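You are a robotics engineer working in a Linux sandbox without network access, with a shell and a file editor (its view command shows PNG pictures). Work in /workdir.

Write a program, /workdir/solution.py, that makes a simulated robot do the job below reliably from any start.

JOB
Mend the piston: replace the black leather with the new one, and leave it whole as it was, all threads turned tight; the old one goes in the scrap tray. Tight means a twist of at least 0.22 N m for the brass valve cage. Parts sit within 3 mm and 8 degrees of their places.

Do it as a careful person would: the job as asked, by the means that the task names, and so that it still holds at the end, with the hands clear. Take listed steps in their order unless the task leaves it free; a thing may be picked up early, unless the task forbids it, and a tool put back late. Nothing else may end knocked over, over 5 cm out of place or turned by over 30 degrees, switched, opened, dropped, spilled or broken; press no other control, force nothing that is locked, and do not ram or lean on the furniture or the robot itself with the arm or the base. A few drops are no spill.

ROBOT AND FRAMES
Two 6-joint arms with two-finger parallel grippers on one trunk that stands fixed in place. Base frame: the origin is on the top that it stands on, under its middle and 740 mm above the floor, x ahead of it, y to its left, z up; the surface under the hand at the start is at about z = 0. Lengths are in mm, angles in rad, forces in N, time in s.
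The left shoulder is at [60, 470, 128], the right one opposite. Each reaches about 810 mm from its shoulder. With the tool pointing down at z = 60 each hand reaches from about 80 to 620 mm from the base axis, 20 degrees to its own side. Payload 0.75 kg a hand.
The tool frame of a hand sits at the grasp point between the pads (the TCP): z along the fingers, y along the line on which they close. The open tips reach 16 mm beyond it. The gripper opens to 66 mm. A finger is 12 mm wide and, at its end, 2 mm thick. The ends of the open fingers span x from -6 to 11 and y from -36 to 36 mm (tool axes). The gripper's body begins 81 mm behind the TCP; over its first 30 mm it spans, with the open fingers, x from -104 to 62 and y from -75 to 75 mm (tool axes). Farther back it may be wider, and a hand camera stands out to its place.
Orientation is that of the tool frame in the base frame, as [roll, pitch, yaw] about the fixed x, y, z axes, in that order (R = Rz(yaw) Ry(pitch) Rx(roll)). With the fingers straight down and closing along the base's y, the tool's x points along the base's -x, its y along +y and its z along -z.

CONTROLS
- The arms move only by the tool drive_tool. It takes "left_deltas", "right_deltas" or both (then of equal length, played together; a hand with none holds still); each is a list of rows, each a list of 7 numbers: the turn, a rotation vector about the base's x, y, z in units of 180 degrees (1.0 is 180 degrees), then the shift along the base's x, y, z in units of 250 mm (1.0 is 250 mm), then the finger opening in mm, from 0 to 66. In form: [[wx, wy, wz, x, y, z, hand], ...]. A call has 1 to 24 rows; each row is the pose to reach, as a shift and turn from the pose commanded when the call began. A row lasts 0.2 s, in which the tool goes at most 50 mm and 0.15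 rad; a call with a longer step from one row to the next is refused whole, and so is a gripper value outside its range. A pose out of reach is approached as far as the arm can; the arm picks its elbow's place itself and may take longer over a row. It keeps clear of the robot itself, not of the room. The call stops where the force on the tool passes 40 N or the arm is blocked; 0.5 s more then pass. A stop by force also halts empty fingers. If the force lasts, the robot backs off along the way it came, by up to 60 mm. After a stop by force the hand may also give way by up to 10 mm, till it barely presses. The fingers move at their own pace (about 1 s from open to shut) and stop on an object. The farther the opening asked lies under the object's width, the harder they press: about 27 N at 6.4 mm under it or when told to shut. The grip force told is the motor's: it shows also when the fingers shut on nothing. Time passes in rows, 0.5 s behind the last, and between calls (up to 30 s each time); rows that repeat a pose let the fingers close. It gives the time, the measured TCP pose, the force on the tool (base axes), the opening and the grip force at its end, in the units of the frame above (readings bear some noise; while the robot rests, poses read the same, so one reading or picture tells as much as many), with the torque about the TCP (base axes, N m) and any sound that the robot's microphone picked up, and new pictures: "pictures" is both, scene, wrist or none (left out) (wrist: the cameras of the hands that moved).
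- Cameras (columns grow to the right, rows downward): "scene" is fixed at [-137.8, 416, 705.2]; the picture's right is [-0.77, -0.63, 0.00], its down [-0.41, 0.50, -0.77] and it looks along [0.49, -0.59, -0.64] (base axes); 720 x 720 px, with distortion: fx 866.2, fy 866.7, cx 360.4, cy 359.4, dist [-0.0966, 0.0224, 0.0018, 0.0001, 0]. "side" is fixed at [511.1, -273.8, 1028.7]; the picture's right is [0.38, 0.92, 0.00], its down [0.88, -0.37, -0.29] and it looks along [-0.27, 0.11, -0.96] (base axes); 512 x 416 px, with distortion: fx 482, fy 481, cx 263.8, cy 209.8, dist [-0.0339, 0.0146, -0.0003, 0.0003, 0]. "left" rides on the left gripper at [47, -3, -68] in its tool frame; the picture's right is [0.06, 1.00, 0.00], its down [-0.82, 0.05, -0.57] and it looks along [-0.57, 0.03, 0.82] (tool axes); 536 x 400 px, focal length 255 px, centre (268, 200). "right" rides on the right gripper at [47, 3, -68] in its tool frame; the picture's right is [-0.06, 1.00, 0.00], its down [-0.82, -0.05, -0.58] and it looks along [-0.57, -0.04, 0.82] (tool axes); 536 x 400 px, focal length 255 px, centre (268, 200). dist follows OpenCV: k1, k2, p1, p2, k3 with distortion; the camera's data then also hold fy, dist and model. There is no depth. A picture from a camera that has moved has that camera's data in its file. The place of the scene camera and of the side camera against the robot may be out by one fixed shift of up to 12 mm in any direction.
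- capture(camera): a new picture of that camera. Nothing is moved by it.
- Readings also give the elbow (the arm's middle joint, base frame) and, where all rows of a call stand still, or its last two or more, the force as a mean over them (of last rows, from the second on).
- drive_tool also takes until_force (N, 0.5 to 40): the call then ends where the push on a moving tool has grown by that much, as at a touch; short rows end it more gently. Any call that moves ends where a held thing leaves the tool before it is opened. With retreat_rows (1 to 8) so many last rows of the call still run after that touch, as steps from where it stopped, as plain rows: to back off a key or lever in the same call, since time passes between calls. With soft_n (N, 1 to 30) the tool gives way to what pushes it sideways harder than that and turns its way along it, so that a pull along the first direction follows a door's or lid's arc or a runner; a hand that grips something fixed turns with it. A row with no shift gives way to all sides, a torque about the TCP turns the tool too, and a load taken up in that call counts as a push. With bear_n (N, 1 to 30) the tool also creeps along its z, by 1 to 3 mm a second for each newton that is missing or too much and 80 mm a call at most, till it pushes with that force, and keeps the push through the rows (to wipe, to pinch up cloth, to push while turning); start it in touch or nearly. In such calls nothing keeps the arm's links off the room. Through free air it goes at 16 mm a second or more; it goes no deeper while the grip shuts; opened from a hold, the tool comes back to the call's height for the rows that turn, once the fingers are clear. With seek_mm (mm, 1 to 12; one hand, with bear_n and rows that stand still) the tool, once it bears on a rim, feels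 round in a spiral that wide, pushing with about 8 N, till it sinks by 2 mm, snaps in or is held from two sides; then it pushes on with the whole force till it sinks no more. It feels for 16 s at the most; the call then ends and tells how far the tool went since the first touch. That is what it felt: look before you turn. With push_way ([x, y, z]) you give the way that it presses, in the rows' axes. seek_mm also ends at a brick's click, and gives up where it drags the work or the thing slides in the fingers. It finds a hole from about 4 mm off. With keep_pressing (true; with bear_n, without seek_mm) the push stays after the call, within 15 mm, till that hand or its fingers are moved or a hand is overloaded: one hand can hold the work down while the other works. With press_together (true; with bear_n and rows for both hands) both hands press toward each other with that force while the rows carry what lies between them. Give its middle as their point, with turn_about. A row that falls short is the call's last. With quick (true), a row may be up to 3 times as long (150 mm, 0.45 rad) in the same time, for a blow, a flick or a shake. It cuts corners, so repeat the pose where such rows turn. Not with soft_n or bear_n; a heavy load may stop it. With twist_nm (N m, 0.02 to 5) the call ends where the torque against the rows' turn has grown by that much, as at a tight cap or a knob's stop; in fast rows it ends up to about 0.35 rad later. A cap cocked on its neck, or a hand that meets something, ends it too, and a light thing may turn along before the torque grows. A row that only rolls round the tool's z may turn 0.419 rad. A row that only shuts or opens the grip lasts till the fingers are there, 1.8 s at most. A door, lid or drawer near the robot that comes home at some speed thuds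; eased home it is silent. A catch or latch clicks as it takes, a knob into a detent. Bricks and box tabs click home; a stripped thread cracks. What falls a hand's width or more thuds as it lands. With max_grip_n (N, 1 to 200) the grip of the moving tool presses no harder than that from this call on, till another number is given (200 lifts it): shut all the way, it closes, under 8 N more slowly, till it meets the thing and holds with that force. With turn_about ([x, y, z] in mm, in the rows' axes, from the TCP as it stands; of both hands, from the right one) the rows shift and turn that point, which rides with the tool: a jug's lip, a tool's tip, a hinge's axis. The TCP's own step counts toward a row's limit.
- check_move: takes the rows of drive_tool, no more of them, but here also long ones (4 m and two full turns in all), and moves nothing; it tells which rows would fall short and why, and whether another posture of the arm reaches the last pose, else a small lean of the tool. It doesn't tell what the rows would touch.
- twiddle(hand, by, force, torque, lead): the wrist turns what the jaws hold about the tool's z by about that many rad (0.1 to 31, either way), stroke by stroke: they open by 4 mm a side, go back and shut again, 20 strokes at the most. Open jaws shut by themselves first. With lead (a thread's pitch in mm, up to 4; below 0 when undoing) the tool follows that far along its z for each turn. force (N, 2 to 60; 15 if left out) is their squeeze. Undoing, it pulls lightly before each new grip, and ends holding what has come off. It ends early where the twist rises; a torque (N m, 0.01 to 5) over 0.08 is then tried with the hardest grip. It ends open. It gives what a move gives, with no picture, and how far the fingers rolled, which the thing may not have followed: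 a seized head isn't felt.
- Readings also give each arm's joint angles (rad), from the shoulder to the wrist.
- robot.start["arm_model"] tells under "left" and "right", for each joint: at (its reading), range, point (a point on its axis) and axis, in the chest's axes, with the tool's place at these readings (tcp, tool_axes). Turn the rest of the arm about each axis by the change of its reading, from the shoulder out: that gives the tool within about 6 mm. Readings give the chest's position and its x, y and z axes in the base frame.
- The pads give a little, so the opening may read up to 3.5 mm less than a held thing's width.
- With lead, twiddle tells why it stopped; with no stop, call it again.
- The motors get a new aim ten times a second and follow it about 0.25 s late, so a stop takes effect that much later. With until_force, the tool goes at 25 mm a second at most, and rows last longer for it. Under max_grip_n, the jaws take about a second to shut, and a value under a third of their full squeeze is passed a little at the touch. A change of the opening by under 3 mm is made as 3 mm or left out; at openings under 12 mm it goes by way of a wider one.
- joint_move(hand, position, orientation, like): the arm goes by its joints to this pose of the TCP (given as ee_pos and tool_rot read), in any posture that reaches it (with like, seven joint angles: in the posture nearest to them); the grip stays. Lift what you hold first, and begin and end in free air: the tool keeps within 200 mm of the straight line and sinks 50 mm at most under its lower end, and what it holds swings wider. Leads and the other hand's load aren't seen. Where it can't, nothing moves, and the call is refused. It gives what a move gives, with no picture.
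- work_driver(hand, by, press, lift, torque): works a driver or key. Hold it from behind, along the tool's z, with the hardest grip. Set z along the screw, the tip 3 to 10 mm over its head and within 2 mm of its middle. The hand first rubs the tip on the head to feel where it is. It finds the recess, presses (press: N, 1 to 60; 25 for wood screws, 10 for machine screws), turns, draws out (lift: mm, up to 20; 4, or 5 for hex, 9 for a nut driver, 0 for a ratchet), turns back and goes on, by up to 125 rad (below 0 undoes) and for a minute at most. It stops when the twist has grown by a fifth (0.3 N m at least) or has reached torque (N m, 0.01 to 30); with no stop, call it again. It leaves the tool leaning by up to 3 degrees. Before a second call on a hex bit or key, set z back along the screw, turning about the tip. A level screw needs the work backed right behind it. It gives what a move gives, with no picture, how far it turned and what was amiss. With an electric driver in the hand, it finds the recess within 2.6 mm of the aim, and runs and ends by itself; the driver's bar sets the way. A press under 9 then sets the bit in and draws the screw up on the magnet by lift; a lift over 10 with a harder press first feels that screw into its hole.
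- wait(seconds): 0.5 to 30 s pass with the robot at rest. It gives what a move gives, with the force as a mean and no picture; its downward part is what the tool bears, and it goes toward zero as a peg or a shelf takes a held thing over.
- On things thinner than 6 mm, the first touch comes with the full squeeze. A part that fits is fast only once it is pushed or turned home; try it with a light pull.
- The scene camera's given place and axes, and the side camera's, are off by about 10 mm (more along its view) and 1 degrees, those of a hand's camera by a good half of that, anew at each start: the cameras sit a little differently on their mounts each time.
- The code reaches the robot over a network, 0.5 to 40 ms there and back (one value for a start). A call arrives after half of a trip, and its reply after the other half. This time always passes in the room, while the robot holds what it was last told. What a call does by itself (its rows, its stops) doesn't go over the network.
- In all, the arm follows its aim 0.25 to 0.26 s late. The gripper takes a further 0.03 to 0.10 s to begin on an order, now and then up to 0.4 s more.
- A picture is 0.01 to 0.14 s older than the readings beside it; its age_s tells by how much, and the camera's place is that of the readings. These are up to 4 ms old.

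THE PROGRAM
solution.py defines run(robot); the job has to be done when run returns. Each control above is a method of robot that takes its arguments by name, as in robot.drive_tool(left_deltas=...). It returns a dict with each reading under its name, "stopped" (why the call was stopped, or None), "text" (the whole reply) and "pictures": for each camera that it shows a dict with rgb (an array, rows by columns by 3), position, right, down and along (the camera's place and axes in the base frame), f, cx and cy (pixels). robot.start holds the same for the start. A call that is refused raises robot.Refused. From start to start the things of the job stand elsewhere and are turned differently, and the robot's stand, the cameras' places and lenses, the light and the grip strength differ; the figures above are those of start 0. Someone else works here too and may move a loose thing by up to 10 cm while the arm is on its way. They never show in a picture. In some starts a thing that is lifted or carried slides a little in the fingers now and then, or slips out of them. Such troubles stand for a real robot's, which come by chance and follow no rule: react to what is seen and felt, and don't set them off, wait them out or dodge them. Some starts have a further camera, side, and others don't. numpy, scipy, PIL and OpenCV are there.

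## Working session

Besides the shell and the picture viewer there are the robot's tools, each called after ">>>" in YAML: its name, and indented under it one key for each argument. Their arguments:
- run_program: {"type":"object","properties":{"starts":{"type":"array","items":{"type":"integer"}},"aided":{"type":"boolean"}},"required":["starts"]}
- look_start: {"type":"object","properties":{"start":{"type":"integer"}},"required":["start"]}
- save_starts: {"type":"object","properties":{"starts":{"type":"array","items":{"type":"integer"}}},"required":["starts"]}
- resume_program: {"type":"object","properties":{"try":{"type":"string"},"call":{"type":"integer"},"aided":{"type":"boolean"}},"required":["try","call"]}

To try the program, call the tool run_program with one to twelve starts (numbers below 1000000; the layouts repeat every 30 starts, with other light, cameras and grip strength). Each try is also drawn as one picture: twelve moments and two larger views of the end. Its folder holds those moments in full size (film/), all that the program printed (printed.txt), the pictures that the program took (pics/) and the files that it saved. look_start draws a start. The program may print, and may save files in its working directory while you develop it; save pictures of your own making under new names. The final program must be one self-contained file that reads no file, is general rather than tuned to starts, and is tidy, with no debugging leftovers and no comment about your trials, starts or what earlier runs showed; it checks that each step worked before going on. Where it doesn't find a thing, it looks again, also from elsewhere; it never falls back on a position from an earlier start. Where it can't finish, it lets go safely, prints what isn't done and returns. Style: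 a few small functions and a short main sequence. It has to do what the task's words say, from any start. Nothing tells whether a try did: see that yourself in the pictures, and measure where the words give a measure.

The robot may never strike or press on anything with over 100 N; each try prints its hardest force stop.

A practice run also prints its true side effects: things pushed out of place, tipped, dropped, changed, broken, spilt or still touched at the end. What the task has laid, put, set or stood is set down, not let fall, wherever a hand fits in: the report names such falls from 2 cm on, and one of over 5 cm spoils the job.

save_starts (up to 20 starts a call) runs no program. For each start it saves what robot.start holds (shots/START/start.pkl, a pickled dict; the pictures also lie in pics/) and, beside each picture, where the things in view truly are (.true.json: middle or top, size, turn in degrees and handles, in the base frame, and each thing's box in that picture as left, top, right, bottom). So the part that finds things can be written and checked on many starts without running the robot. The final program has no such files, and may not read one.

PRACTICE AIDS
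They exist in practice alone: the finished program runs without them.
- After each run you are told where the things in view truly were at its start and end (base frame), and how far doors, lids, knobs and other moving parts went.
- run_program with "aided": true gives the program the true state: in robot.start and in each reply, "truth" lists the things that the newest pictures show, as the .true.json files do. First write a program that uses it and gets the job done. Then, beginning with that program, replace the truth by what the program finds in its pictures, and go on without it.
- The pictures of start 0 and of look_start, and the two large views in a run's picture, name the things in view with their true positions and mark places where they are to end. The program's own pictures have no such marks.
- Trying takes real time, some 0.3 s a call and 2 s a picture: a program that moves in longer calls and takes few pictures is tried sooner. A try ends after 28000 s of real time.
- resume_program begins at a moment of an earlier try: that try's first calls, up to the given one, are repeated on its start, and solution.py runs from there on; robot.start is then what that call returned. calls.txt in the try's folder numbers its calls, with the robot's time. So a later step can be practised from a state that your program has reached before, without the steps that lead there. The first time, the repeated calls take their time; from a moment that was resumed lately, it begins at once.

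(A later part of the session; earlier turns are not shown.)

>>> run_program:
  starts: [5,1,2,3,4,9]
  aided: true

```text
start 5: the program ran to its end; ended at 328 s after 178 calls; force stops 0; side effects: piston body is still touched; picture: runs/019_start5/film.png
truly, at the start (base frame, mm): piston body middle [295.0, -120.0, 61.0], turned -90.0 degrees; new leather middle [179.0, -126.0, 9.0], turned 20.0 degrees; brass spacer ring middle [295.0, -120.0, 55.0], turned -90.0 degrees; new leather middle [295.0, -120.0, 77.0], turned -90.0 degrees; brass poppet middle [295.0, -120.0, 109.0], turned -90.0 degrees; brass valve cage middle [295.0, -120.0, 116.0], turned -90.0 degrees; black leather middle [295.0, -120.0, 47.0], turned -90.0 degrees; scrap tray top [284.0, 135.0, 4.0], turned 23.0 degrees; scrap tray middle [284.0, 135.0, 15.0], turned -67.0 degrees; piston leaflet middle [538.0, -455.0, 133.0], turned -87.0 degrees
truly, at the end (base frame, mm): piston body middle [295.0, -120.0, 61.0], turned -89.0 degrees; new leather middle [179.0, -126.0, 9.0], turned 20.0 degrees; brass spacer ring middle [295.0, -120.0, 55.0], turned -83.0 degrees; new leather middle [191.0, 21.0, 9.0], turned -32.0 degrees; brass poppet middle [294.0, -120.0, 109.0], turned -95.0 degrees; brass valve cage middle [338.0, -290.0, 45.0], turned -79.0 degrees; black leather middle [296.0, -121.0, 47.0], turned -88.0 degrees; scrap tray top [284.0, 135.0, 4.0], turned 23.0 degrees; scrap tray middle [284.0, 135.0, 15.0], turned -67.0 degrees; piston leaflet middle [538.0, -455.0, 133.0], turned -87.0 degrees
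 m=0.78 [ 299.4 -125.6   75. ] tilt[-0.6  1.8] yaw -5.9 0.3s
  -> close_on 30.8
  -> grip_cage 77.71780939828747
  roll 3.14 got 3.13 drift [ 0.1 -2.7  1.8] F [-4.9, -7.9, -2.5] T [0.52, -0.45, -0.01] w 31.1 [([294.0, -121.0, 61.0], 2, -89.0), ([293.0, -122.0, 124.0], 2, 83.0)]
  [14] see_cage<grip_cage<unscrew m=0.78 [ 299.7 -125.6   76. ] tilt[-0.6  1.8] yaw -66.3 0.3s
  -> close_on 30.8
  -> grip_cage 78.71038110582846
  roll 3.14 got 3.13 drift [1.2 0.8 0.9] F [-6.6, -9.4, 0.3] T [0.5, -0.42, -0.02] w 30.8 [([296.0, -120.0, 61.0], 1, -88.0), ([297.0, -120.0, 125.0], 1, -97.0)]
  [15] see_cage<grip_cage<unscrew m=0.80 [ 299.6 -125.7   77. ] tilt[-0.6  1.9] yaw -7.4 0.3s
  -> close_on 30.8
  -> grip_cage 79.73153512131454
  roll 3.14 got 3.13 drift [ 0.4 -2.9  3.4] F [-4.7, -7.7, -8.8] T [0.52, -0.28, -0.04] w 30.8 [([295.0, -122.0, 62.0], 3, -89.0), ([295.0, -124.0, 128.0], 1, 81.0)]
  [16] see_cage<grip_cage<unscrew m=0.77 [ 299.2 -124.8   76.9] tilt[-0.6  1.9] yaw -8.1 0.3s
  -> close_on 30.8
  -> grip_cage 79.62315648894078
  roll 3.14 got 3.13 drift [ 1.4 -0.3  0.3] F [-4.0, -6.7, 0.3] T [0.54, -0.31, -0.03] w 30.8 [([295.0, -121.0, 61.0], 1, -89.0), ([296.0, -121.0, 125.0], 2, -99.0)]
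  [17] see_cage<grip_cage<unscrew m=0.79 [ 299.  -125.6   76.9] tilt[-0.5  1.9] yaw -69.7 0.3s
  -> close_on 30.8
  -> grip_cage 79.68832841385601
park valve cage call 110 t=243
  -> free_spot (array([ 340., -296.]), np.float64(0.2062845790822586))
  [18] see_held<set_down<park m=0.82 [ 340.7 -293.7   19.1] tilt[-0.   2.2] yaw 12.2 0.2s
  -> see_held [ 0.9 -0.2 94.9] tilt[ 0.6 -0.2] yaw -0.0
  -> set_down [ 340.2 -295.1   -1.7] tilt[-0.5  1.8] yaw 12.0
take_off upper leather call 128 t=265
  [19] see_piston<take_off<run m=0.73 [ 301.  -127.8   -2.4] tilt[-1.3  2. ] yaw 0.3 0.4s
  -> close_on 53.8
park upper leather call 145 t=286
  -> free_spot (array([196.,  16.]), np.float64(1.297993659799742))
  [20] see_held<set_down<park m=0.86 [194.3  16.3  22.4] tilt[-0.7  1.5] yaw 74.5 0.1s
  -> see_held [ 2.3  0.1 18.5] tilt[0.4 0.5] yaw 0.0
  -> set_down [195.8  17.5  -4.2] tilt[-2.1  1.2] yaw 74.8
take_off spacer ring call 164 t=308
  [21] see_piston<take_off<run m=0.73 [ 301.  -127.7   -2.4] tilt[-1.2  1.7] yaw 0.4 0.3s
  -> close_on 43.4
  TROUBLE in take_off stopped in row 4 (right hand): the held thing left the tool; the commanded pose is now the measured one
trouble stopped in row 4 (right hand): the held thing left the tool; the commanded pose is now the measured one

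start 1: the program ran to its end; ended at 470 s after 287 calls; force stops 0; side effects: piston leather1 is still touched; picture: runs/019_start1/film.png
truly, at the start (base frame, mm): piston body middle [295.0, -120.0, 61.0], turned -90.0 degrees; new leather middle [219.0, -283.0, 9.0], turned -19.0 degrees; brass spacer ring middle [295.0, -120.0, 55.0], turned -90.0 degrees; new leather middle [295.0, -120.0, 77.0], turned -90.0 degrees; brass poppet middle [295.0, -120.0, 109.0], turned -90.0 degrees; brass valve cage middle [295.0, -120.0, 116.0], turned -90.0 degrees; black leather middle [295.0, -120.0, 47.0], turned -90.0 degrees; scrap tray top [352.0, 77.0, 4.0], turned -5.0 degrees; piston leaflet middle [514.0, -372.0, 133.0], turned -84.0 degrees
truly, at the end (base frame, mm): piston body middle [295.0, -120.0, 61.0], turned -89.0 degrees; new leather middle [293.0, -120.0, 115.0], turned -46.0 degrees; brass spacer ring middle [303.0, -8.0, 13.0], turned -43.0 degrees; new leather middle [400.0, -70.0, 9.0], turned 11.0 degrees; brass poppet middle [295.0, -120.0, 109.0], turned -88.0 degrees; brass valve cage middle [133.0, -9.0, 45.0], turned -9.0 degrees; black leather middle [255.0, -22.0, 9.0], turned -61.0 degrees; scrap tray top [353.0, 80.0, 4.0], turned -6.0 degrees; scrap tray middle [353.0, 80.0, 15.0], turned -96.0 degrees; piston leaflet middle [514.0, -372.0, 133.0], turned -84.0 degrees
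4
  roll 3.14 got 3.13 drift [ 0.1 -0.3  0.2] F [-2.5, -3.5, -0.1] T [-0.24, 0.28, -0.07] w 30.9 [([295.0, -120.0, 61.0], 0, -89.0), ([296.0, -120.0, 125.0], 2, -99.0)]
  [17] see_cage<grip_cage<unscrew m=0.77 [ 297.5 -119.3   80.3] tilt[-0.6  0.2] yaw -9.0 0.3s
  -> close_on 30.9
  -> grip_cage 79.97637586077369
park valve cage call 119 t=254
  -> free_spot (array([136.,  -8.]), np.float64(1.4079651423344794))
  [18] see_held<set_down<park m=0.72 [134.6  -6.4  23.4] tilt[-0.4 -0.3] yaw 80.6 0.2s
  -> see_held [-0.5  1.1 90.6] tilt[-0.2  0.8] yaw -0.0
  -> set_down [135.   -5.1   1.4] tilt[-1.1 -0.9] yaw 81.1
take_off upper leather call 137 t=279
  [19] see_piston<take_off<run m=0.77 [ 299.2 -119.7    0.6] tilt[-1.4  0.7] yaw -0.4 0.4s
  -> close_on 53.9
park upper leather call 154 t=300
  -> free_spot (array([400., -68.]), np.float64(2.0939074975347656))
  [20] see_held<set_down<park m=0.82 [401.  -66.4  27.2] tilt[-1.5  0.7] yaw 120.0 0.2s
  -> see_held [ 1.4 -0.1 20.8] tilt[0. 0.] yaw 0.0
  -> set_down [400.6 -67.9   0.5] tilt[-1.6  0.7] yaw 119.8
take_off spacer ring call 174 t=329
  [21] see_piston<take_off<run m=0.76 [ 298.7 -119.8    0.7] tilt[-1.2  0.6] yaw -0.5 0.3s
  -> close_on 43.7
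park spacer ring call 191 t=355
  -> free_spot (array([304.,  -8.]), np.float64(1.0850613778262042))
  [22] see_held<set_down<park m=0.85 [304.1  -5.9  26.5] tilt[-0.5  0.7] yaw 62.3 0.2s
  -> see_held [ 1.3 -0.  31. ] tilt[0.7 0.2] yaw 0.0
  -> set_down [304.2  -5.3  -3. ] tilt[-1.2 -0.4] yaw 62.4
take_off black leather call 211 t=380
  [23] see_piston<take_off<run m=0.74 [ 299.2 -119.9    0.2] tilt[-1.3  0.6] yaw -0.3 0.2s
  -> close_on 54.2
park black leather call 231 t=406
  -> free_spot (array([256., -20.]), np.float64(0.8102059104883098))
  [24] see_held<set_down<park m=0.76 [253.9 -20.7  25.8] tilt[-0.6  0.7] yaw 46.6 0.1s
  -> see_held [ 3.  -0.  19.4] tilt[0.7 0.4] yaw 0.0
  -> set_down [256.1 -18.4   1.4] tilt[-1.3 -0. ] yaw 46.3
  [25] see_piston<run<_run_code m=0.73 [ 298.5 -120.     1.3] tilt[-1.1  0.5] yaw -0.2 0.1s
put_on new leather call 255 t=433
fetch new leather call 255 t=433
  [26] spot<fetch<put_on m=0.85 [ 221.4 -282.     0.6] tilt[-1.1  0.5] yaw -0.0 0.1s
  -> close_on 51.0
  [27] see_held<thread_on<put_on m=0.55 [ 297.5 -119.   133.4] tilt[-5.6 -0.8] yaw 21.2 0.2s
  -> see_held [-0.8 -0.4 26. ] tilt[-4.9  0.3] yaw -0.0
  -> thread_on 98.76127391506154
  TROUBLE in put_on the new leather did not go home
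trouble the new leather did not go home

start 2: the program ran to its end; ended at 755 s after 490 calls; force stops 0; side effects: piston cage is still touched; picture: runs/019_start2/film.png
truly, at the start (base frame, mm): piston body middle [295.0, -120.0, 61.0], turned -90.0 degrees; new leather middle [199.0, -260.0, 9.0], turned -61.0 degrees; brass spacer ring middle [295.0, -120.0, 55.0], turned -90.0 degrees; new leather middle [295.0, -120.0, 77.0], turned -90.0 degrees; brass poppet middle [295.0, -120.0, 109.0], turned -90.0 degrees; brass valve cage middle [295.0, -120.0, 116.0], turned -90.0 degrees; black leather middle [295.0, -120.0, 47.0], turned -90.0 degrees; scrap tray top [458.0, 167.0, 4.0], turned 14.0 degrees; scrap tray middle [458.0, 167.0, 15.0], turned -76.0 degrees; piston leaflet middle [510.0, -450.0, 133.0], turned -90.0 degrees
truly, at the end (base frame, mm): piston body middle [295.0, -120.0, 61.0], turned -92.0 degrees; new leather middle [296.0, -120.0, 47.0], turned -97.0 degrees; brass spacer ring middle [295.0, -119.0, 55.0], turned -91.0 degrees; new leather middle [296.0, -121.0, 77.0], turned -88.0 degrees; brass poppet middle [295.0, -121.0, 109.0], turned -97.0 degrees; brass valve cage middle [295.0, -120.0, 118.0], turned -35.0 degrees; black leather middle [125.0, -28.0, 9.0], turned -26.0 degrees; scrap tray top [458.0, 167.0, 4.0], turned 14.0 degrees; scrap tray middle [458.0, 167.0, 15.0], turned -76.0 degrees; piston leaflet middle [510.0, -450.0, 133.0], turned -90.0 degrees
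 27. ] tilt[0.3 0.3] yaw 0.0
  -> thread_on 64.69079851991953
  [35] see_piston<put_on<run m=0.76 [ 307.1 -133.3    0.6] tilt[-1.7  3. ] yaw -0.1 0.4s
fetch valve cage call 398 t=585
  [36] spot<fetch<run m=0.76 [ 411.8 -201.9    0.2] tilt[-0.5  3.7] yaw 117.8 0.4s
  -> close_on 30.8
  [37] see_held<thread_on<run m=0.78 [ 307.  -126.1  134. ] tilt[-1.5  4.6] yaw 53.5 0.2s
  -> see_held [-2.1 -0.6 94.7] tilt[ 1.4 -0.4] yaw -0.0
  -> thread_on 81.7100990522163
cage on, call 433
  [38] see_cage<grip_cage<run m=0.81 [ 305.2 -129.8   80.1] tilt[-1.7  3.3] yaw 173.3 0.3s
  -> close_on 30.8
  -> grip_cage 79.60096914590999
  roll -3.14 got -3.13 drift [ 2.1 -3.3 -0.8] F [7.0, 8.5, -0.2] T [-0.46, 0.15, 0.04] w 30.8 [([295.0, -121.0, 61.0], 1, -92.0), ([295.0, -122.0, 124.0], 1, 144.0)]
  [39] see_cage<grip_cage<run m=0.80 [ 304.9 -129.9   78.9] tilt[-1.6  3.4] yaw 173.5 0.3s
  -> close_on 30.8
  -> grip_cage 78.35957375196465
  roll -3.14 got -3.13 drift [ 1.  -2.8 -1. ] F [6.0, 8.9, -0.8] T [-0.18, 0.16, 0.02] w 30.8 [([294.0, -121.0, 61.0], 2, -92.0), ([294.0, -122.0, 123.0], 2, -36.0)]
  [40] see_cage<grip_cage<run m=0.81 [ 305.4 -130.    77.9] tilt[-1.7  3.4] yaw 173.4 0.3s
  -> close_on 30.8
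  -> grip_cage 77.33458534244275
  roll -3.14 got -3.13 drift [ 2.1 -0.9 -1.2] F [6.3, 7.6, 8.7] T [-0.31, 0.25, 0.02] w 30.8 [([295.0, -120.0, 61.0], 0, -92.0), ([295.0, -120.0, 121.0], 0, 144.0)]
  [41] see_cage<grip_cage<run m=0.78 [ 305.4 -130.    77.3] tilt[-1.7  3.4] yaw 113.7 0.3s
  -> close_on 30.8
  -> grip_cage 76.72998485650949
  roll -3.14 got -3.12 drift [ 0.6 -0.2 -1.2] F [-1.1, -3.0, 3.7] T [-0.1, 0.18, 0.03] w 30.8 [([295.0, -120.0, 61.0], 1, -92.0), ([294.0, -120.0, 121.0], 1, -36.0)]
  [42] see_cage<grip_cage<run m=0.81 [ 305.4 -130.1   76.3] tilt[-1.7  3.4] yaw 173.4 0.3s
  -> close_on 30.8
  -> grip_cage 75.72599467880124
  roll -3.14 got -3.12 drift [-0.4 -1.8 -1. ] F [7.2, 12.2, 3.1] T [-0.29, 0.34, -0.01] w 30.8 [([294.0, -120.0, 61.0], 1, -92.0), ([293.0, -121.0, 120.0], 1, 144.0)]
  [43] see_cage<grip_cage<run m=0.79 [ 305.5 -130.2   75. ] tilt[-1.7  3.4] yaw 114.1 0.3s
  -> close_on 30.8
  -> grip_cage 74.41687270871998
  roll -3.14 got -3.13 drift [-0.7  0.4 -0.7] F [-3.8, -5.8, -0.5] T [0.42, -0.04, 0.07] w 30.8 [([295.0, -120.0, 61.0], 1, -92.0), ([294.0, -121.0, 119.0], 1, -35.0)]
  [44] see_cage<grip_cage<run m=0.80 [ 305.5 -130.1   74.1] tilt[-1.8  3.3] yaw 174.2 0.3s
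  -> close_on 30.8
  -> grip_cage 73.59829454952425
near seat, call 490

start 3: the program ran to its end; ended at 39 s after 20 calls; force stops 0; side effects: none; picture: runs/019_start3/film.png
truly, at the start (base frame, mm): piston body middle [245.0, -70.0, 61.0], turned -90.0 degrees; new leather middle [178.0, -248.0, 9.0], turned -153.0 degrees; brass spacer ring middle [245.0, -70.0, 55.0], turned -90.0 degrees; new leather middle [245.0, -70.0, 77.0], turned -90.0 degrees; brass poppet middle [245.0, -70.0, 109.0], turned -90.0 degrees; brass valve cage middle [245.0, -70.0, 116.0], turned -90.0 degrees; black leather middle [245.0, -70.0, 47.0], turned -90.0 degrees; scrap tray top [382.0, 135.0, 4.0], turned 4.0 degrees; scrap tray middle [382.0, 135.0, 15.0], turned -86.0 degrees; piston leaflet middle [480.0, -298.0, 133.0], turned -88.0 degrees
truly, at the end (base frame, mm): piston body middle [245.0, -70.0, 61.0], turned -90.0 degrees; new leather middle [178.0, -248.0, 9.0], turned -153.0 degrees; brass spacer ring middle [245.0, -70.0, 55.0], turned -90.0 degrees; new leather middle [245.0, -70.0, 77.0], turned -90.0 degrees; brass poppet middle [245.0, -70.0, 109.0], turned -90.0 degrees; brass valve cage middle [245.0, -70.0, 116.0], turned -90.0 degrees; black leather middle [245.0, -70.0, 47.0], turned -90.0 degrees; scrap tray top [382.0, 135.0, 4.0], turned 4.0 degrees; scrap tray middle [382.0, 135.0, 15.0], turned -86.0 degrees; piston leaflet middle [480.0, -298.0, 133.0], turned -88.0 degrees
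survey  call 0 t=0
  [1] calibrate<survey<run m=0.99 [0.3 5.7 0.3] tilt[ 0.2 -0.1] yaw 0.1 0.8s
  [2] calibrate<survey<run m=0.97 [-0.9  2.2  1.1] tilt[-0.2  0.6] yaw 0.1 0.8s
  [3] find_tray<survey<run m=0.93 [375.  122.9 -10.6] tilt[0.7 0.3] yaw -85.4 4.2s
  [4] spot<survey<run m=0.65 [ 175.1 -224.9  -12.5] tilt[-0.8 -3. ] yaw 0.1 0.1s
[251.3 -49.7   1.5] tilt[-1.4 -3. ] yaw -2.8 [ 175.1 -224.9  -12.5] tilt[-0.8 -3. ] yaw 0.1 [375.  122.9 -10.6] tilt[0.7 0.3] yaw -85.4 917 {'left': array([0.25, 4.87], dtype=float32), 'right': array([0.31, 4.71], dtype=float32)}
unscrew  call 10 t=24
  [5] see_piston<unscrew<run m=0.38 [243.9 -51.1  -4.5] tilt[-1.7 -2. ] yaw -5.4 0.4s
  [6] see_piston<unscrew<run m=0.37 [247.5 -55.5   0.2] tilt[-1.  -2.5] yaw -4.0 0.3s
  [7] see_cage<grip_cage<unscrew m=0.29 [244.5 -56.8  68.1] tilt[-1.2 -4.1] yaw -28.2 0.3s
  TROUBLE in grip_cage the valve cage is not seen on the piston
trouble the valve cage is not seen on the piston

start 4: the program ran to its end; ended at 39 s after 21 calls; force stops 0; side effects: none; picture: runs/019_start4/film.png
truly, at the start (base frame, mm): piston body middle [345.0, -70.0, 61.0], turned -90.0 degrees; new leather middle [261.0, -259.0, 9.0], turned 66.0 degrees; brass spacer ring middle [345.0, -70.0, 55.0], turned -90.0 degrees; new leather middle [345.0, -70.0, 77.0], turned -90.0 degrees; brass poppet middle [345.0, -70.0, 109.0], turned -90.0 degrees; brass valve cage middle [345.0, -70.0, 116.0], turned -90.0 degrees; black leather middle [345.0, -70.0, 47.0], turned -90.0 degrees; scrap tray top [515.0, 182.0, 4.0], turned 15.0 degrees; piston leaflet middle [557.0, -179.0, 133.0], turned -88.0 degrees; scrap tray middle [515.0, 182.0, 15.0], turned -75.0 degrees
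truly, at the end (base frame, mm): piston body middle [345.0, -70.0, 61.0], turned -90.0 degrees; new leather middle [261.0, -259.0, 9.0], turned 66.0 degrees; brass spacer ring middle [345.0, -70.0, 55.0], turned -90.0 degrees; new leather middle [345.0, -70.0, 77.0], turned -90.0 degrees; brass poppet middle [345.0, -70.0, 109.0], turned -90.0 degrees; brass valve cage middle [345.0, -70.0, 116.0], turned -90.0 degrees; black leather middle [345.0, -70.0, 47.0], turned -90.0 degrees; scrap tray top [515.0, 182.0, 4.0], turned 15.0 degrees; piston leaflet middle [557.0, -179.0, 133.0], turned -88.0 degrees
survey  call 0 t=0
  [1] calibrate<survey<run m=0.95 [-2.7  3.5 11.6] tilt[-0.1 -0.3] yaw 0.5 0.9s
  [2] calibrate<survey<run m=0.95 [-5.7  5.6  8.4] tilt[-0.6 -0.1] yaw -0.6 0.8s
  [3] find_tray<survey<run m=0.95 [511.2 168.9 -16.1] tilt[1.5 0.8] yaw -74.5 3.8s
  [4] spot<survey<run m=0.70 [ 252.4 -260.9  -21.5] tilt[-5.5 -5.9] yaw 0.4 0.1s
[ 506.2 -255.6   -8.6] tilt[-8.9 -1.2] yaw 6.9 [ 252.4 -260.9  -21.5] tilt[-5.5 -5.9] yaw 0.4 [511.2 168.9 -16.1] tilt[1.5 0.8] yaw -74.5 749 {'left': array([0.27, 4.9 ], dtype=float32), 'right': array([0.27, 4.84], dtype=float32)}
unscrew  call 10 t=23
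  [5] see_piston<unscrew<run m=0.41 [ 508.7 -250.1   -6.4] tilt[-10.1  -1.7] yaw 6.5 0.4s
  [6] see_piston<unscrew<run m=0.32 [ 509.  -252.8   -6.2] tilt[-9.2 -0.7] yaw 6.3 0.4s
  [7] see_cage<grip_cage<unscrew m=0.28 [ 496.9 -254.9   66.4] tilt[-9.2 -1.4] yaw -79.1 0.3s
  TROUBLE in grip_cage the valve cage is not seen on the piston
trouble the valve cage is not seen on the piston

start 9: the program ran to its end; ended at 773 s after 504 calls; force stops 0; side effects: piston cage is still touched; picture: runs/019_start9/film.png
truly, at the start (base frame, mm): piston body middle [295.0, -170.0, 61.0], turned -90.0 degrees; new leather middle [212.0, -264.0, 9.0], turned -126.0 degrees; brass spacer ring middle [295.0, -170.0, 55.0], turned -90.0 degrees; new leather middle [295.0, -170.0, 77.0], turned -90.0 degrees; brass poppet middle [295.0, -170.0, 109.0], turned -90.0 degrees; brass valve cage middle [295.0, -170.0, 116.0], turned -90.0 degrees; black leather middle [295.0, -170.0, 47.0], turned -90.0 degrees; scrap tray top [362.0, 33.0, 4.0], turned 16.0 degrees; piston leaflet middle [474.0, -529.0, 133.0], turned -104.0 degrees
truly, at the end (base frame, mm): piston body middle [295.0, -170.0, 61.0], turned -92.0 degrees; new leather middle [295.0, -171.0, 47.0], turned -171.0 degrees; brass spacer ring middle [296.0, -170.0, 55.0], turned -91.0 degrees; new leather middle [295.0, -170.0, 77.0], turned 125.0 degrees; brass poppet middle [294.0, -170.0, 109.0], turned -94.0 degrees; brass valve cage middle [295.0, -170.0, 117.0], turned -157.0 degrees; black leather middle [139.0, 19.0, 9.0], turned -25.0 degrees; scrap tray top [362.0, 33.0, 4.0], turned 16.0 degrees; scrap tray middle [362.0, 33.0, 15.0], turned -74.0 degrees; piston leaflet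 middle [474.0, -529.0, 133.0], turned -104.0 degrees
ead_on<run m=0.71 [ 292.8 -165.6  139.8] tilt[-2.2 -0.6] yaw 51.8 0.2s
  -> see_held [ 2.5  0.8 87.1] tilt[-0.1  0.6] yaw -0.0
  -> thread_on 79.743042996943
cage on, call 437
  [40] see_cage<grip_cage<run m=0.76 [ 300.  -164.7   79.2] tilt[-3.  -0.1] yaw 171.2 0.3s
  -> close_on 30.9
  -> grip_cage 79.7253395471907
  roll -3.14 got -3.13 drift [-0.2 -1.9 -0.8] F [4.5, 5.7, 0.0] T [0.17, -0.02, 0.07] w 30.9 [([295.0, -170.0, 61.0], 1, -92.0), ([294.0, -171.0, 124.0], 1, -158.0)]
  [41] see_cage<grip_cage<run m=0.78 [ 300.1 -164.1   78.2] tilt[-3.1 -0.2] yaw 111.5 0.3s
  -> close_on 30.9
  -> grip_cage 78.72809153987887
  roll -3.14 got -3.13 drift [ 0.1 -0.6 -0.4] F [5.8, 4.5, 0.1] T [-0.13, 0.06, 0.05] w 30.9 [([295.0, -170.0, 61.0], 0, -93.0), ([296.0, -170.0, 123.0], 0, 22.0)]
  [42] see_cage<grip_cage<run m=0.78 [ 300.  -164.3   77.6] tilt[-3.  -0.1] yaw 111.9 0.3s
  -> close_on 30.9
  -> grip_cage 78.11378869532992
  roll -3.14 got -3.13 drift [-1.1 -0.4 -0.3] F [-5.3, -6.7, 0.9] T [0.11, 0.01, 0.11] w 30.9 [([294.0, -170.0, 61.0], 1, -92.0), ([294.0, -169.0, 122.0], 1, -158.0)]
  [43] see_cage<grip_cage<run m=0.80 [ 299.9 -164.3   76.2] tilt[-3.  -0.2] yaw 112.3 0.3s
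  -> close_on 30.9
  -> grip_cage 76.74150400757757
  roll -3.14 got -3.13 drift [ 0.3 -1.  -0.3] F [-5.5, -7.3, -0.2] T [0.5, -0.15, 0.09] w 30.9 [([294.0, -169.0, 61.0], 1, -92.0), ([293.0, -168.0, 121.0], 1, 22.0)]
  [44] see_cage<grip_cage<run m=0.79 [ 300.1 -164.5   75.3] tilt[-3.1 -0.1] yaw 172.5 0.3s
  -> close_on 30.9
  -> grip_cage 75.77802359825506
  roll -3.14 got -3.13 drift [-1.8 -2.3 -0.8] F [1.9, 2.8, -0.5] T [0.13, 0.04, 0.02] w 30.9 [([294.0, -170.0, 61.0], 1, -92.0), ([293.0, -171.0, 120.0], 1, -157.0)]
  [45] see_cage<grip_cage<run m=0.79 [ 300.3 -164.2   74.3] tilt[-3.  -0.2] yaw 112.5 0.3s
  -> close_on 30.9
  -> grip_cage 74.74131325429161
  roll -3.14 got -3.13 drift [-1.8  0.2 -0.5] F [-4.9, -5.7, 0.5] T [0.4, 0.0, 0.08] w 30.9 [([294.0, -170.0, 61.0], 1, -92.0), ([293.0, -171.0, 119.0], 1, 23.0)]
  [46] see_cage<grip_cage<run m=0.76 [ 299.8 -164.4   73.4] tilt[-3.  -0.1] yaw 112.9 0.3s
  -> close_on 30.9
  -> grip_cage 73.94173559970407
  roll -3.14 got -3.13 drift [-1.8 -0.2 -0.6] F [-3.2, -5.1, -0.3] T [0.55, -0.18, 0.04] w 30.9 [([294.0, -171.0, 61.0], 1, -92.0), ([294.0, -171.0, 118.0], 1, -157.0)]
  [47] see_cage<grip_cage<run m=0.78 [ 300.  -164.1   72.3] tilt[-3.  -0.1] yaw 113.3 0.3s
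  -> close_on 30.9
  -> grip_cage 72.83680432229036
near seat, call 504
```

```bash
cd /workdir; for s in 5 1 2 3 4 9; do echo "=== $s"; grep -v -e roll -e see_cage -e close_on -e calibrate -e see_piston runs/019_start$s/printed.txt | sed 's/np.float64//g' | cut -c1-150 | awk '/grip_cage/{printf "%.1f ", $3; next} {print}' | grep -v -e free_spot -e 'see_held<set' -e take_off; done
```

```text
=== 5
survey  call 0 t=0
  [3] find_tray<survey<run m=0.89 [287.3 140.3 -13.3] tilt[ 1.4 -3.9] yaw -70.0 4.0s
  [4] spot<survey<run m=0.71 [ 191.1 -136.5   -9.7] tilt[-0.   1.2] yaw -0.0 0.1s
[ 307.  -131.4   -5.2] tilt[-0.8  1. ] yaw 0.1 [ 191.1 -136.5   -9.7] tilt[-0.   1.2] yaw -0.0 [287.3 140.3 -13.3] tilt[ 1.4 -3.9] yaw -70.0 425 {'lef
unscrew  call 10 t=25
71.6 72.5 73.7 74.5 75.7 76.8 77.7 78.7 79.7 79.6 79.7 park valve cage call 110 t=243
  -> see_held [ 0.9 -0.2 94.9] tilt[ 0.6 -0.2] yaw -0.0
  -> set_down [ 340.2 -295.1   -1.7] tilt[-0.5  1.8] yaw 12.0
park upper leather call 145 t=286
  -> see_held [ 2.3  0.1 18.5] tilt[0.4 0.5] yaw 0.0
  -> set_down [195.8  17.5  -4.2] tilt[-2.1  1.2] yaw 74.8
trouble stopped in row 4 (right hand): the held thing left the tool; the commanded pose is now the measured one
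=== 1
survey  call 0 t=0
  [3] find_tray<survey<run m=0.88 [365.1  94.8 -10.8] tilt[ 1.9 -0.5] yaw 89.1 4.1s
  [4] spot<survey<run m=0.85 [ 226.7 -284.6    3.6] tilt[-1.3 -0.4] yaw 0.0 0.1s
[ 306.3 -122.6   -0.3] tilt[-1.6 -0.1] yaw -0.6 [ 226.7 -284.6    3.6] tilt[-1.3 -0.4] yaw 0.0 [365.1  94.8 -10.8] tilt[ 1.9 -0.5] yaw 89.1 858 {'left
unscrew  call 9 t=22
71.9 72.7 73.8 74.7 75.8 76.7 77.8 78.9 79.9 79.8 80.0 park valve cage call 119 t=254
  -> see_held [-0.5  1.1 90.6] tilt[-0.2  0.8] yaw -0.0
  -> set_down [135.   -5.1   1.4] tilt[-1.1 -0.9] yaw 81.1
park upper leather call 154 t=300
  -> see_held [ 1.4 -0.1 20.8] tilt[0. 0.] yaw 0.0
  -> set_down [400.6 -67.9   0.5] tilt[-1.6  0.7] yaw 119.8
park spacer ring call 191 t=355
  -> see_held [ 1.3 -0.  31. ] tilt[0.7 0.2] yaw 0.0
  -> set_down [304.2  -5.3  -3. ] tilt[-1.2 -0.4] yaw 62.4
park black leather call 231 t=406
  -> see_held [ 3.  -0.  19.4] tilt[0.7 0.4] yaw 0.0
  -> set_down [256.1 -18.4   1.4] tilt[-1.3 -0. ] yaw 46.3
put_on new leather call 255 t=433
fetch new leather call 255 t=433
  [26] spot<fetch<put_on m=0.85 [ 221.4 -282.     0.6] tilt[-1.1  0.5] yaw -0.0 0.1s
  [27] see_held<thread_on<put_on m=0.55 [ 297.5 -119.   133.4] tilt[-5.6 -0.8] yaw 21.2 0.2s
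  -> see_held [-0.8 -0.4 26. ] tilt[-4.9  0.3] yaw -0.0
  -> thread_on 98.76127391506154
  TROUBLE in put_on the new leather did not go home
trouble the new leather did not go home
=== 2
survey  call 0 t=0
  [3] find_tray<survey<run m=0.91 [467.8 163.5 -10.9] tilt[-0.7 -1.4] yaw -73.1 4.0s
  [4] spot<survey<run m=0.81 [ 216.3 -285.5    2.1] tilt[-1.7  2.3] yaw -0.1 0.1s
[ 316.4 -147.5   -3.4] tilt[-2.1  2.7] yaw -1.2 [ 216.3 -285.5    2.1] tilt[-1.7  2.3] yaw -0.1 [467.8 163.5 -10.9] tilt[-0.7 -1.4] yaw -73.1 690 {'le
unscrew  call 10 t=25
72.4 73.5 74.3 75.2 76.5 77.2 78.3 79.1 80.4 80.2 80.4 park valve cage call 114 t=236
  -> see_held [-1.3  1.2 89.4] tilt[-0.1  0.9] yaw -0.0
  -> set_down [ 411.2 -198.6    0. ] tilt[-0.5  3.4] yaw 117.8
park upper leather call 154 t=291
  -> see_held [ 2.3  0.1 20.6] tilt[-0.1  0.7] yaw -0.0
  -> set_down [412.6 -77.7   0.8] tilt[-2.3  2.8] yaw 59.0
park spacer ring call 191 t=339
  -> see_held [ 1.2  0.3 32.6] tilt[-0.   1.1] yaw -0.0
  -> set_down [280.3 -19.    0. ] tilt[-2.2  2.3] yaw 63.9
park black leather call 226 t=385
  -> see_held [ 0.8  0.  22.4] tilt[4.1 0. ] yaw 0.0
  -> set_down [135.7 -31.6   1.4] tilt[-3.6  1.9] yaw 80.1
put_on new leather call 247 t=409
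fetch new leather call 247 t=409
  [26] spot<fetch<put_on m=0.85 [ 206.7 -269.1   -0.4] tilt[-0.8  3.1] yaw -0.1 0.1s
  [27] spot<fetch<put_on m=0.85 [ 207.5 -268.2    1.2] tilt[-1.2  3.3] yaw -0.1 0.1s
  [28] see_held<thread_on<put_on m=0.54 [ 306.9 -125.8  135.4] tilt[-6.6  2. ] yaw 19.5 0.1s
  -> see_held [-4.1 -0.4 24.2] tilt[-5.2  0.1] yaw -0.0
  -> thread_on 34.438470402369575
put_on spacer ring call 300 t=472
fetch spacer ring call 300 t=472
  [30] spot<fetch<put_on m=0.71 [281.6 -21.9   0.8] tilt[-1.7  3.2] yaw 63.9 0.1s
  [31] see_held<thread_on<put_on m=0.84 [ 304.6 -125.2  138.8] tilt[-2.2  3.9] yaw 19.5 0.2s
  -> see_held [ 0.3 -0.  32.1] tilt[-0.2 -0. ] yaw -0.0
  -> thread_on 39.935148820989724
put_on upper leather call 350 t=529
fetch upper leather call 350 t=529
  [33] spot<fetch<put_on m=0.88 [412.7 -81.5   0.7] tilt[-1.3  3.5] yaw 59.0 0.1s
  [34] see_held<thread_on<put_on m=0.52 [ 308.  -124.2  130.6] tilt[-1.4  3.8] yaw 19.4 0.1s
  -> see_held [-2.4 -0.1 27. ] tilt[0.3 0.3] yaw 0.0
  -> thread_on 64.69079851991953
fetch valve cage call 398 t=585
  [36] spot<fetch<run m=0.76 [ 411.8 -201.9    0.2] tilt[-0.5  3.7] yaw 117.8 0.4s
  [37] see_held<thread_on<run m=0.78 [ 307.  -126.1  134. ] tilt[-1.5  4.6] yaw 53.5 0.2s
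  -> see_held [-2.1 -0.6 94.7] tilt[ 1.4 -0.4] yaw -0.0
  -> thread_on 81.7100990522163
cage on, call 433
79.6 78.4 77.3 76.7 75.7 74.4 73.6 near seat, call 490
=== 3
survey  call 0 t=0
  [3] find_tray<survey<run m=0.93 [375.  122.9 -10.6] tilt[0.7 0.3] yaw -85.4 4.2s
  [4] spot<survey<run m=0.65 [ 175.1 -224.9  -12.5] tilt[-0.8 -3. ] yaw 0.1 0.1s
[251.3 -49.7   1.5] tilt[-1.4 -3. ] yaw -2.8 [ 175.1 -224.9  -12.5] tilt[-0.8 -3. ] yaw 0.1 [375.  122.9 -10.6] tilt[0.7 0.3] yaw -85.4 917 {'left': a
unscrew  call 10 t=24
0.0 trouble the valve cage is not seen on the piston
=== 4
survey  call 0 t=0
  [3] find_tray<survey<run m=0.95 [511.2 168.9 -16.1] tilt[1.5 0.8] yaw -74.5 3.8s
  [4] spot<survey<run m=0.70 [ 252.4 -260.9  -21.5] tilt[-5.5 -5.9] yaw 0.4 0.1s
[ 506.2 -255.6   -8.6] tilt[-8.9 -1.2] yaw 6.9 [ 252.4 -260.9  -21.5] tilt[-5.5 -5.9] yaw 0.4 [511.2 168.9 -16.1] tilt[1.5 0.8] yaw -74.5 749 {'left':
unscrew  call 10 t=23
0.0 trouble the valve cage is not seen on the piston
=== 9
survey  call 0 t=0
  [3] find_tray<survey<run m=0.90 [354.3  22.9  -3.1] tilt[1.  1.4] yaw -73.0 3.9s
  [4] spot<survey<run m=0.75 [ 229.9 -269.6   -5.9] tilt[-2.1  0.6] yaw 0.1 0.1s
[ 315.5 -175.3  -10.3] tilt[-3.6  1.4] yaw -0.7 [ 229.9 -269.6   -5.9] tilt[-2.1  0.6] yaw 0.1 [354.3  22.9  -3.1] tilt[1.  1.4] yaw -73.0 519 {'left'
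unscrew  call 9 t=21
71.9 73.2 74.0 75.0 76.1 77.0 78.1 79.0 79.9 79.9 79.9 park valve cage call 105 t=218
  -> see_held [ 1.7 -1.  89.6] tilt[-1.  -0.8] yaw 0.0
  -> set_down [208.7 -31.   -1.6] tilt[-0.9 -0.8] yaw 50.5
park upper leather call 141 t=263
  -> see_held [ 3.4  0.1 17.9] tilt[-0.1  0.5] yaw 0.0
  -> set_down [ 413.7 -103.4   -1. ] tilt[-3.   0.6] yaw -74.7
park spacer ring call 180 t=322
  -> see_held [ 2.2 -0.5 31. ] tilt[-3.8 -1.6] yaw 0.1
  -> set_down [ 401.9 -223.5   -1.8] tilt[-3.6  1.2] yaw 45.8
park black leather call 218 t=370
  -> see_held [ 6.3  0.1 19.9] tilt[1.  0.3] yaw 0.0
  -> set_down [136.3  27.9  -0.4] tilt[-2.5 -1.7] yaw 81.5
put_on new leather call 243 t=398
fetch new leather call 243 t=398
  [26] spot<fetch<put_on m=0.78 [ 215.2 -259.6   -0.8] tilt[-2.3 -0.2] yaw 0.1 0.1s
  [27] spot<fetch<put_on m=0.81 [ 215.2 -258.7   -0.1] tilt[-2.4 -0.1] yaw 0.1 0.1s
  [28] see_held<thread_on<put_on m=0.51 [ 298.7 -165.5  130.2] tilt[-7.9 -1.5] yaw 17.1 0.2s
  -> see_held [-0.5  0.2 27.2] tilt[-5.4  0.2] yaw -0.0
  -> thread_on 32.176261308423605
put_on spacer ring call 297 t=460
fetch spacer ring call 297 t=460
  [30] spot<fetch<put_on m=0.74 [ 403.4 -223.6   -0.2] tilt[-2.5  0.4] yaw 45.9 0.1s
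  [31] see_held<thread_on<put_on m=0.80 [ 295.5 -164.6  138.3] tilt[-3.  -0.1] yaw 16.8 0.2s
  -> see_held [ 2.2  0.1 31. ] tilt[0.1 0. ] yaw 0.0
  -> thread_on 42.54274940744
put_on upper leather call 345 t=515
fetch upper leather call 345 t=515
  [33] spot<find<fetch m=0.75 [ 416.9 -197.8   -1.1] tilt[-1.6  0.3] yaw 0.1 0.1s
  [34] spot<fetch<put_on m=0.78 [ 403.7 -196.2   -1.2] tilt[-2.3  0.5] yaw 0.0 0.1s
  [35] spot<fetch<put_on m=0.80 [ 403.8 -196.     0. ] tilt[-2.6  0.6] yaw 0.0 0.2s
  [36] see_held<thread_on<put_on m=0.54 [ 301.9 -164.   132.4] tilt[-7.9 -1.9] yaw 16.9 0.1s
  -> see_held [-3.1  0.  25.6] tilt[-5.4  0.2] yaw -0.0
  -> thread_on 63.49810180187729
fetch valve cage call 400 t=583
  [38] spot<fetch<run m=0.75 [211.  -30.4  -1.9] tilt[-2.4 -0.7] yaw 49.6 0.2s
  [39] see_held<thread_on<run m=0.71 [ 292.8 -165.6  139.8] tilt[-2.2 -0.6] yaw 51.8 0.2s
  -> see_held [ 2.5  0.8 87.1] tilt[-0.1  0.6] yaw -0.0
  -> thread_on 79.743042996943
cage on, call 437
79.7 78.7 78.1 76.7 75.8 74.7 73.9 72.8 near seat, call 504
```

```bash
cd /workdir; cat dev/sheet.py; python3 - <<'E'
import cv2,numpy as np
fs=['019_start1/dbg/027','019_start2/dbg/028','019_start2/dbg/034','019_start2/dbg/020']
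ims=[cv2.imread(f'runs/{f}.jpg')[100:640,250:850] for f in fs]
cv2.imwrite('pics/a.png',np.vstack([np.hstack(ims[:2]),np.hstack(ims[2:])]))
fs=['019_start3/dbg/004','019_start3/dbg/005','019_start4/dbg/004','019_start4/dbg/005']
ims=[cv2.resize(cv2.imread(f'runs/{f}.jpg'),None,fx=.7,fy=.7) for f in fs]
cv2.imwrite('pics/b.png',np.vstack([np.hstack(ims[:2]),np.hstack(ims[2:])]))
E
```

```text
import sys,glob
from PIL import Image, ImageDraw
def sheet(files,out,cols=3,scale=1.0,crop=None):
    ims=[]
    for f in files:
        im=Image.open(f).convert('RGB')
        if crop: im=im.crop(crop)
        im=im.resize((int(im.width*scale),int(im.height*scale)),Image.LANCZOS)
        ImageDraw.Draw(im).text((3,3),f.split('/')[-1],fill=(255,255,0)); ims.append(im)
    w=max(i.width for i in ims);h=max(i.height for i in ims)
    W=Image.new('RGB',(w*cols,h*((len(ims)+cols-1)//cols)))
    for i,im in enumerate(ims): W.paste(im,((i%cols)*w,(i//cols)*h))
    W.save(out)
if __name__=='__main__':
    sheet(sys.argv[4:],sys.argv[1],int(sys.argv[2]),float(sys.argv[3]))
```

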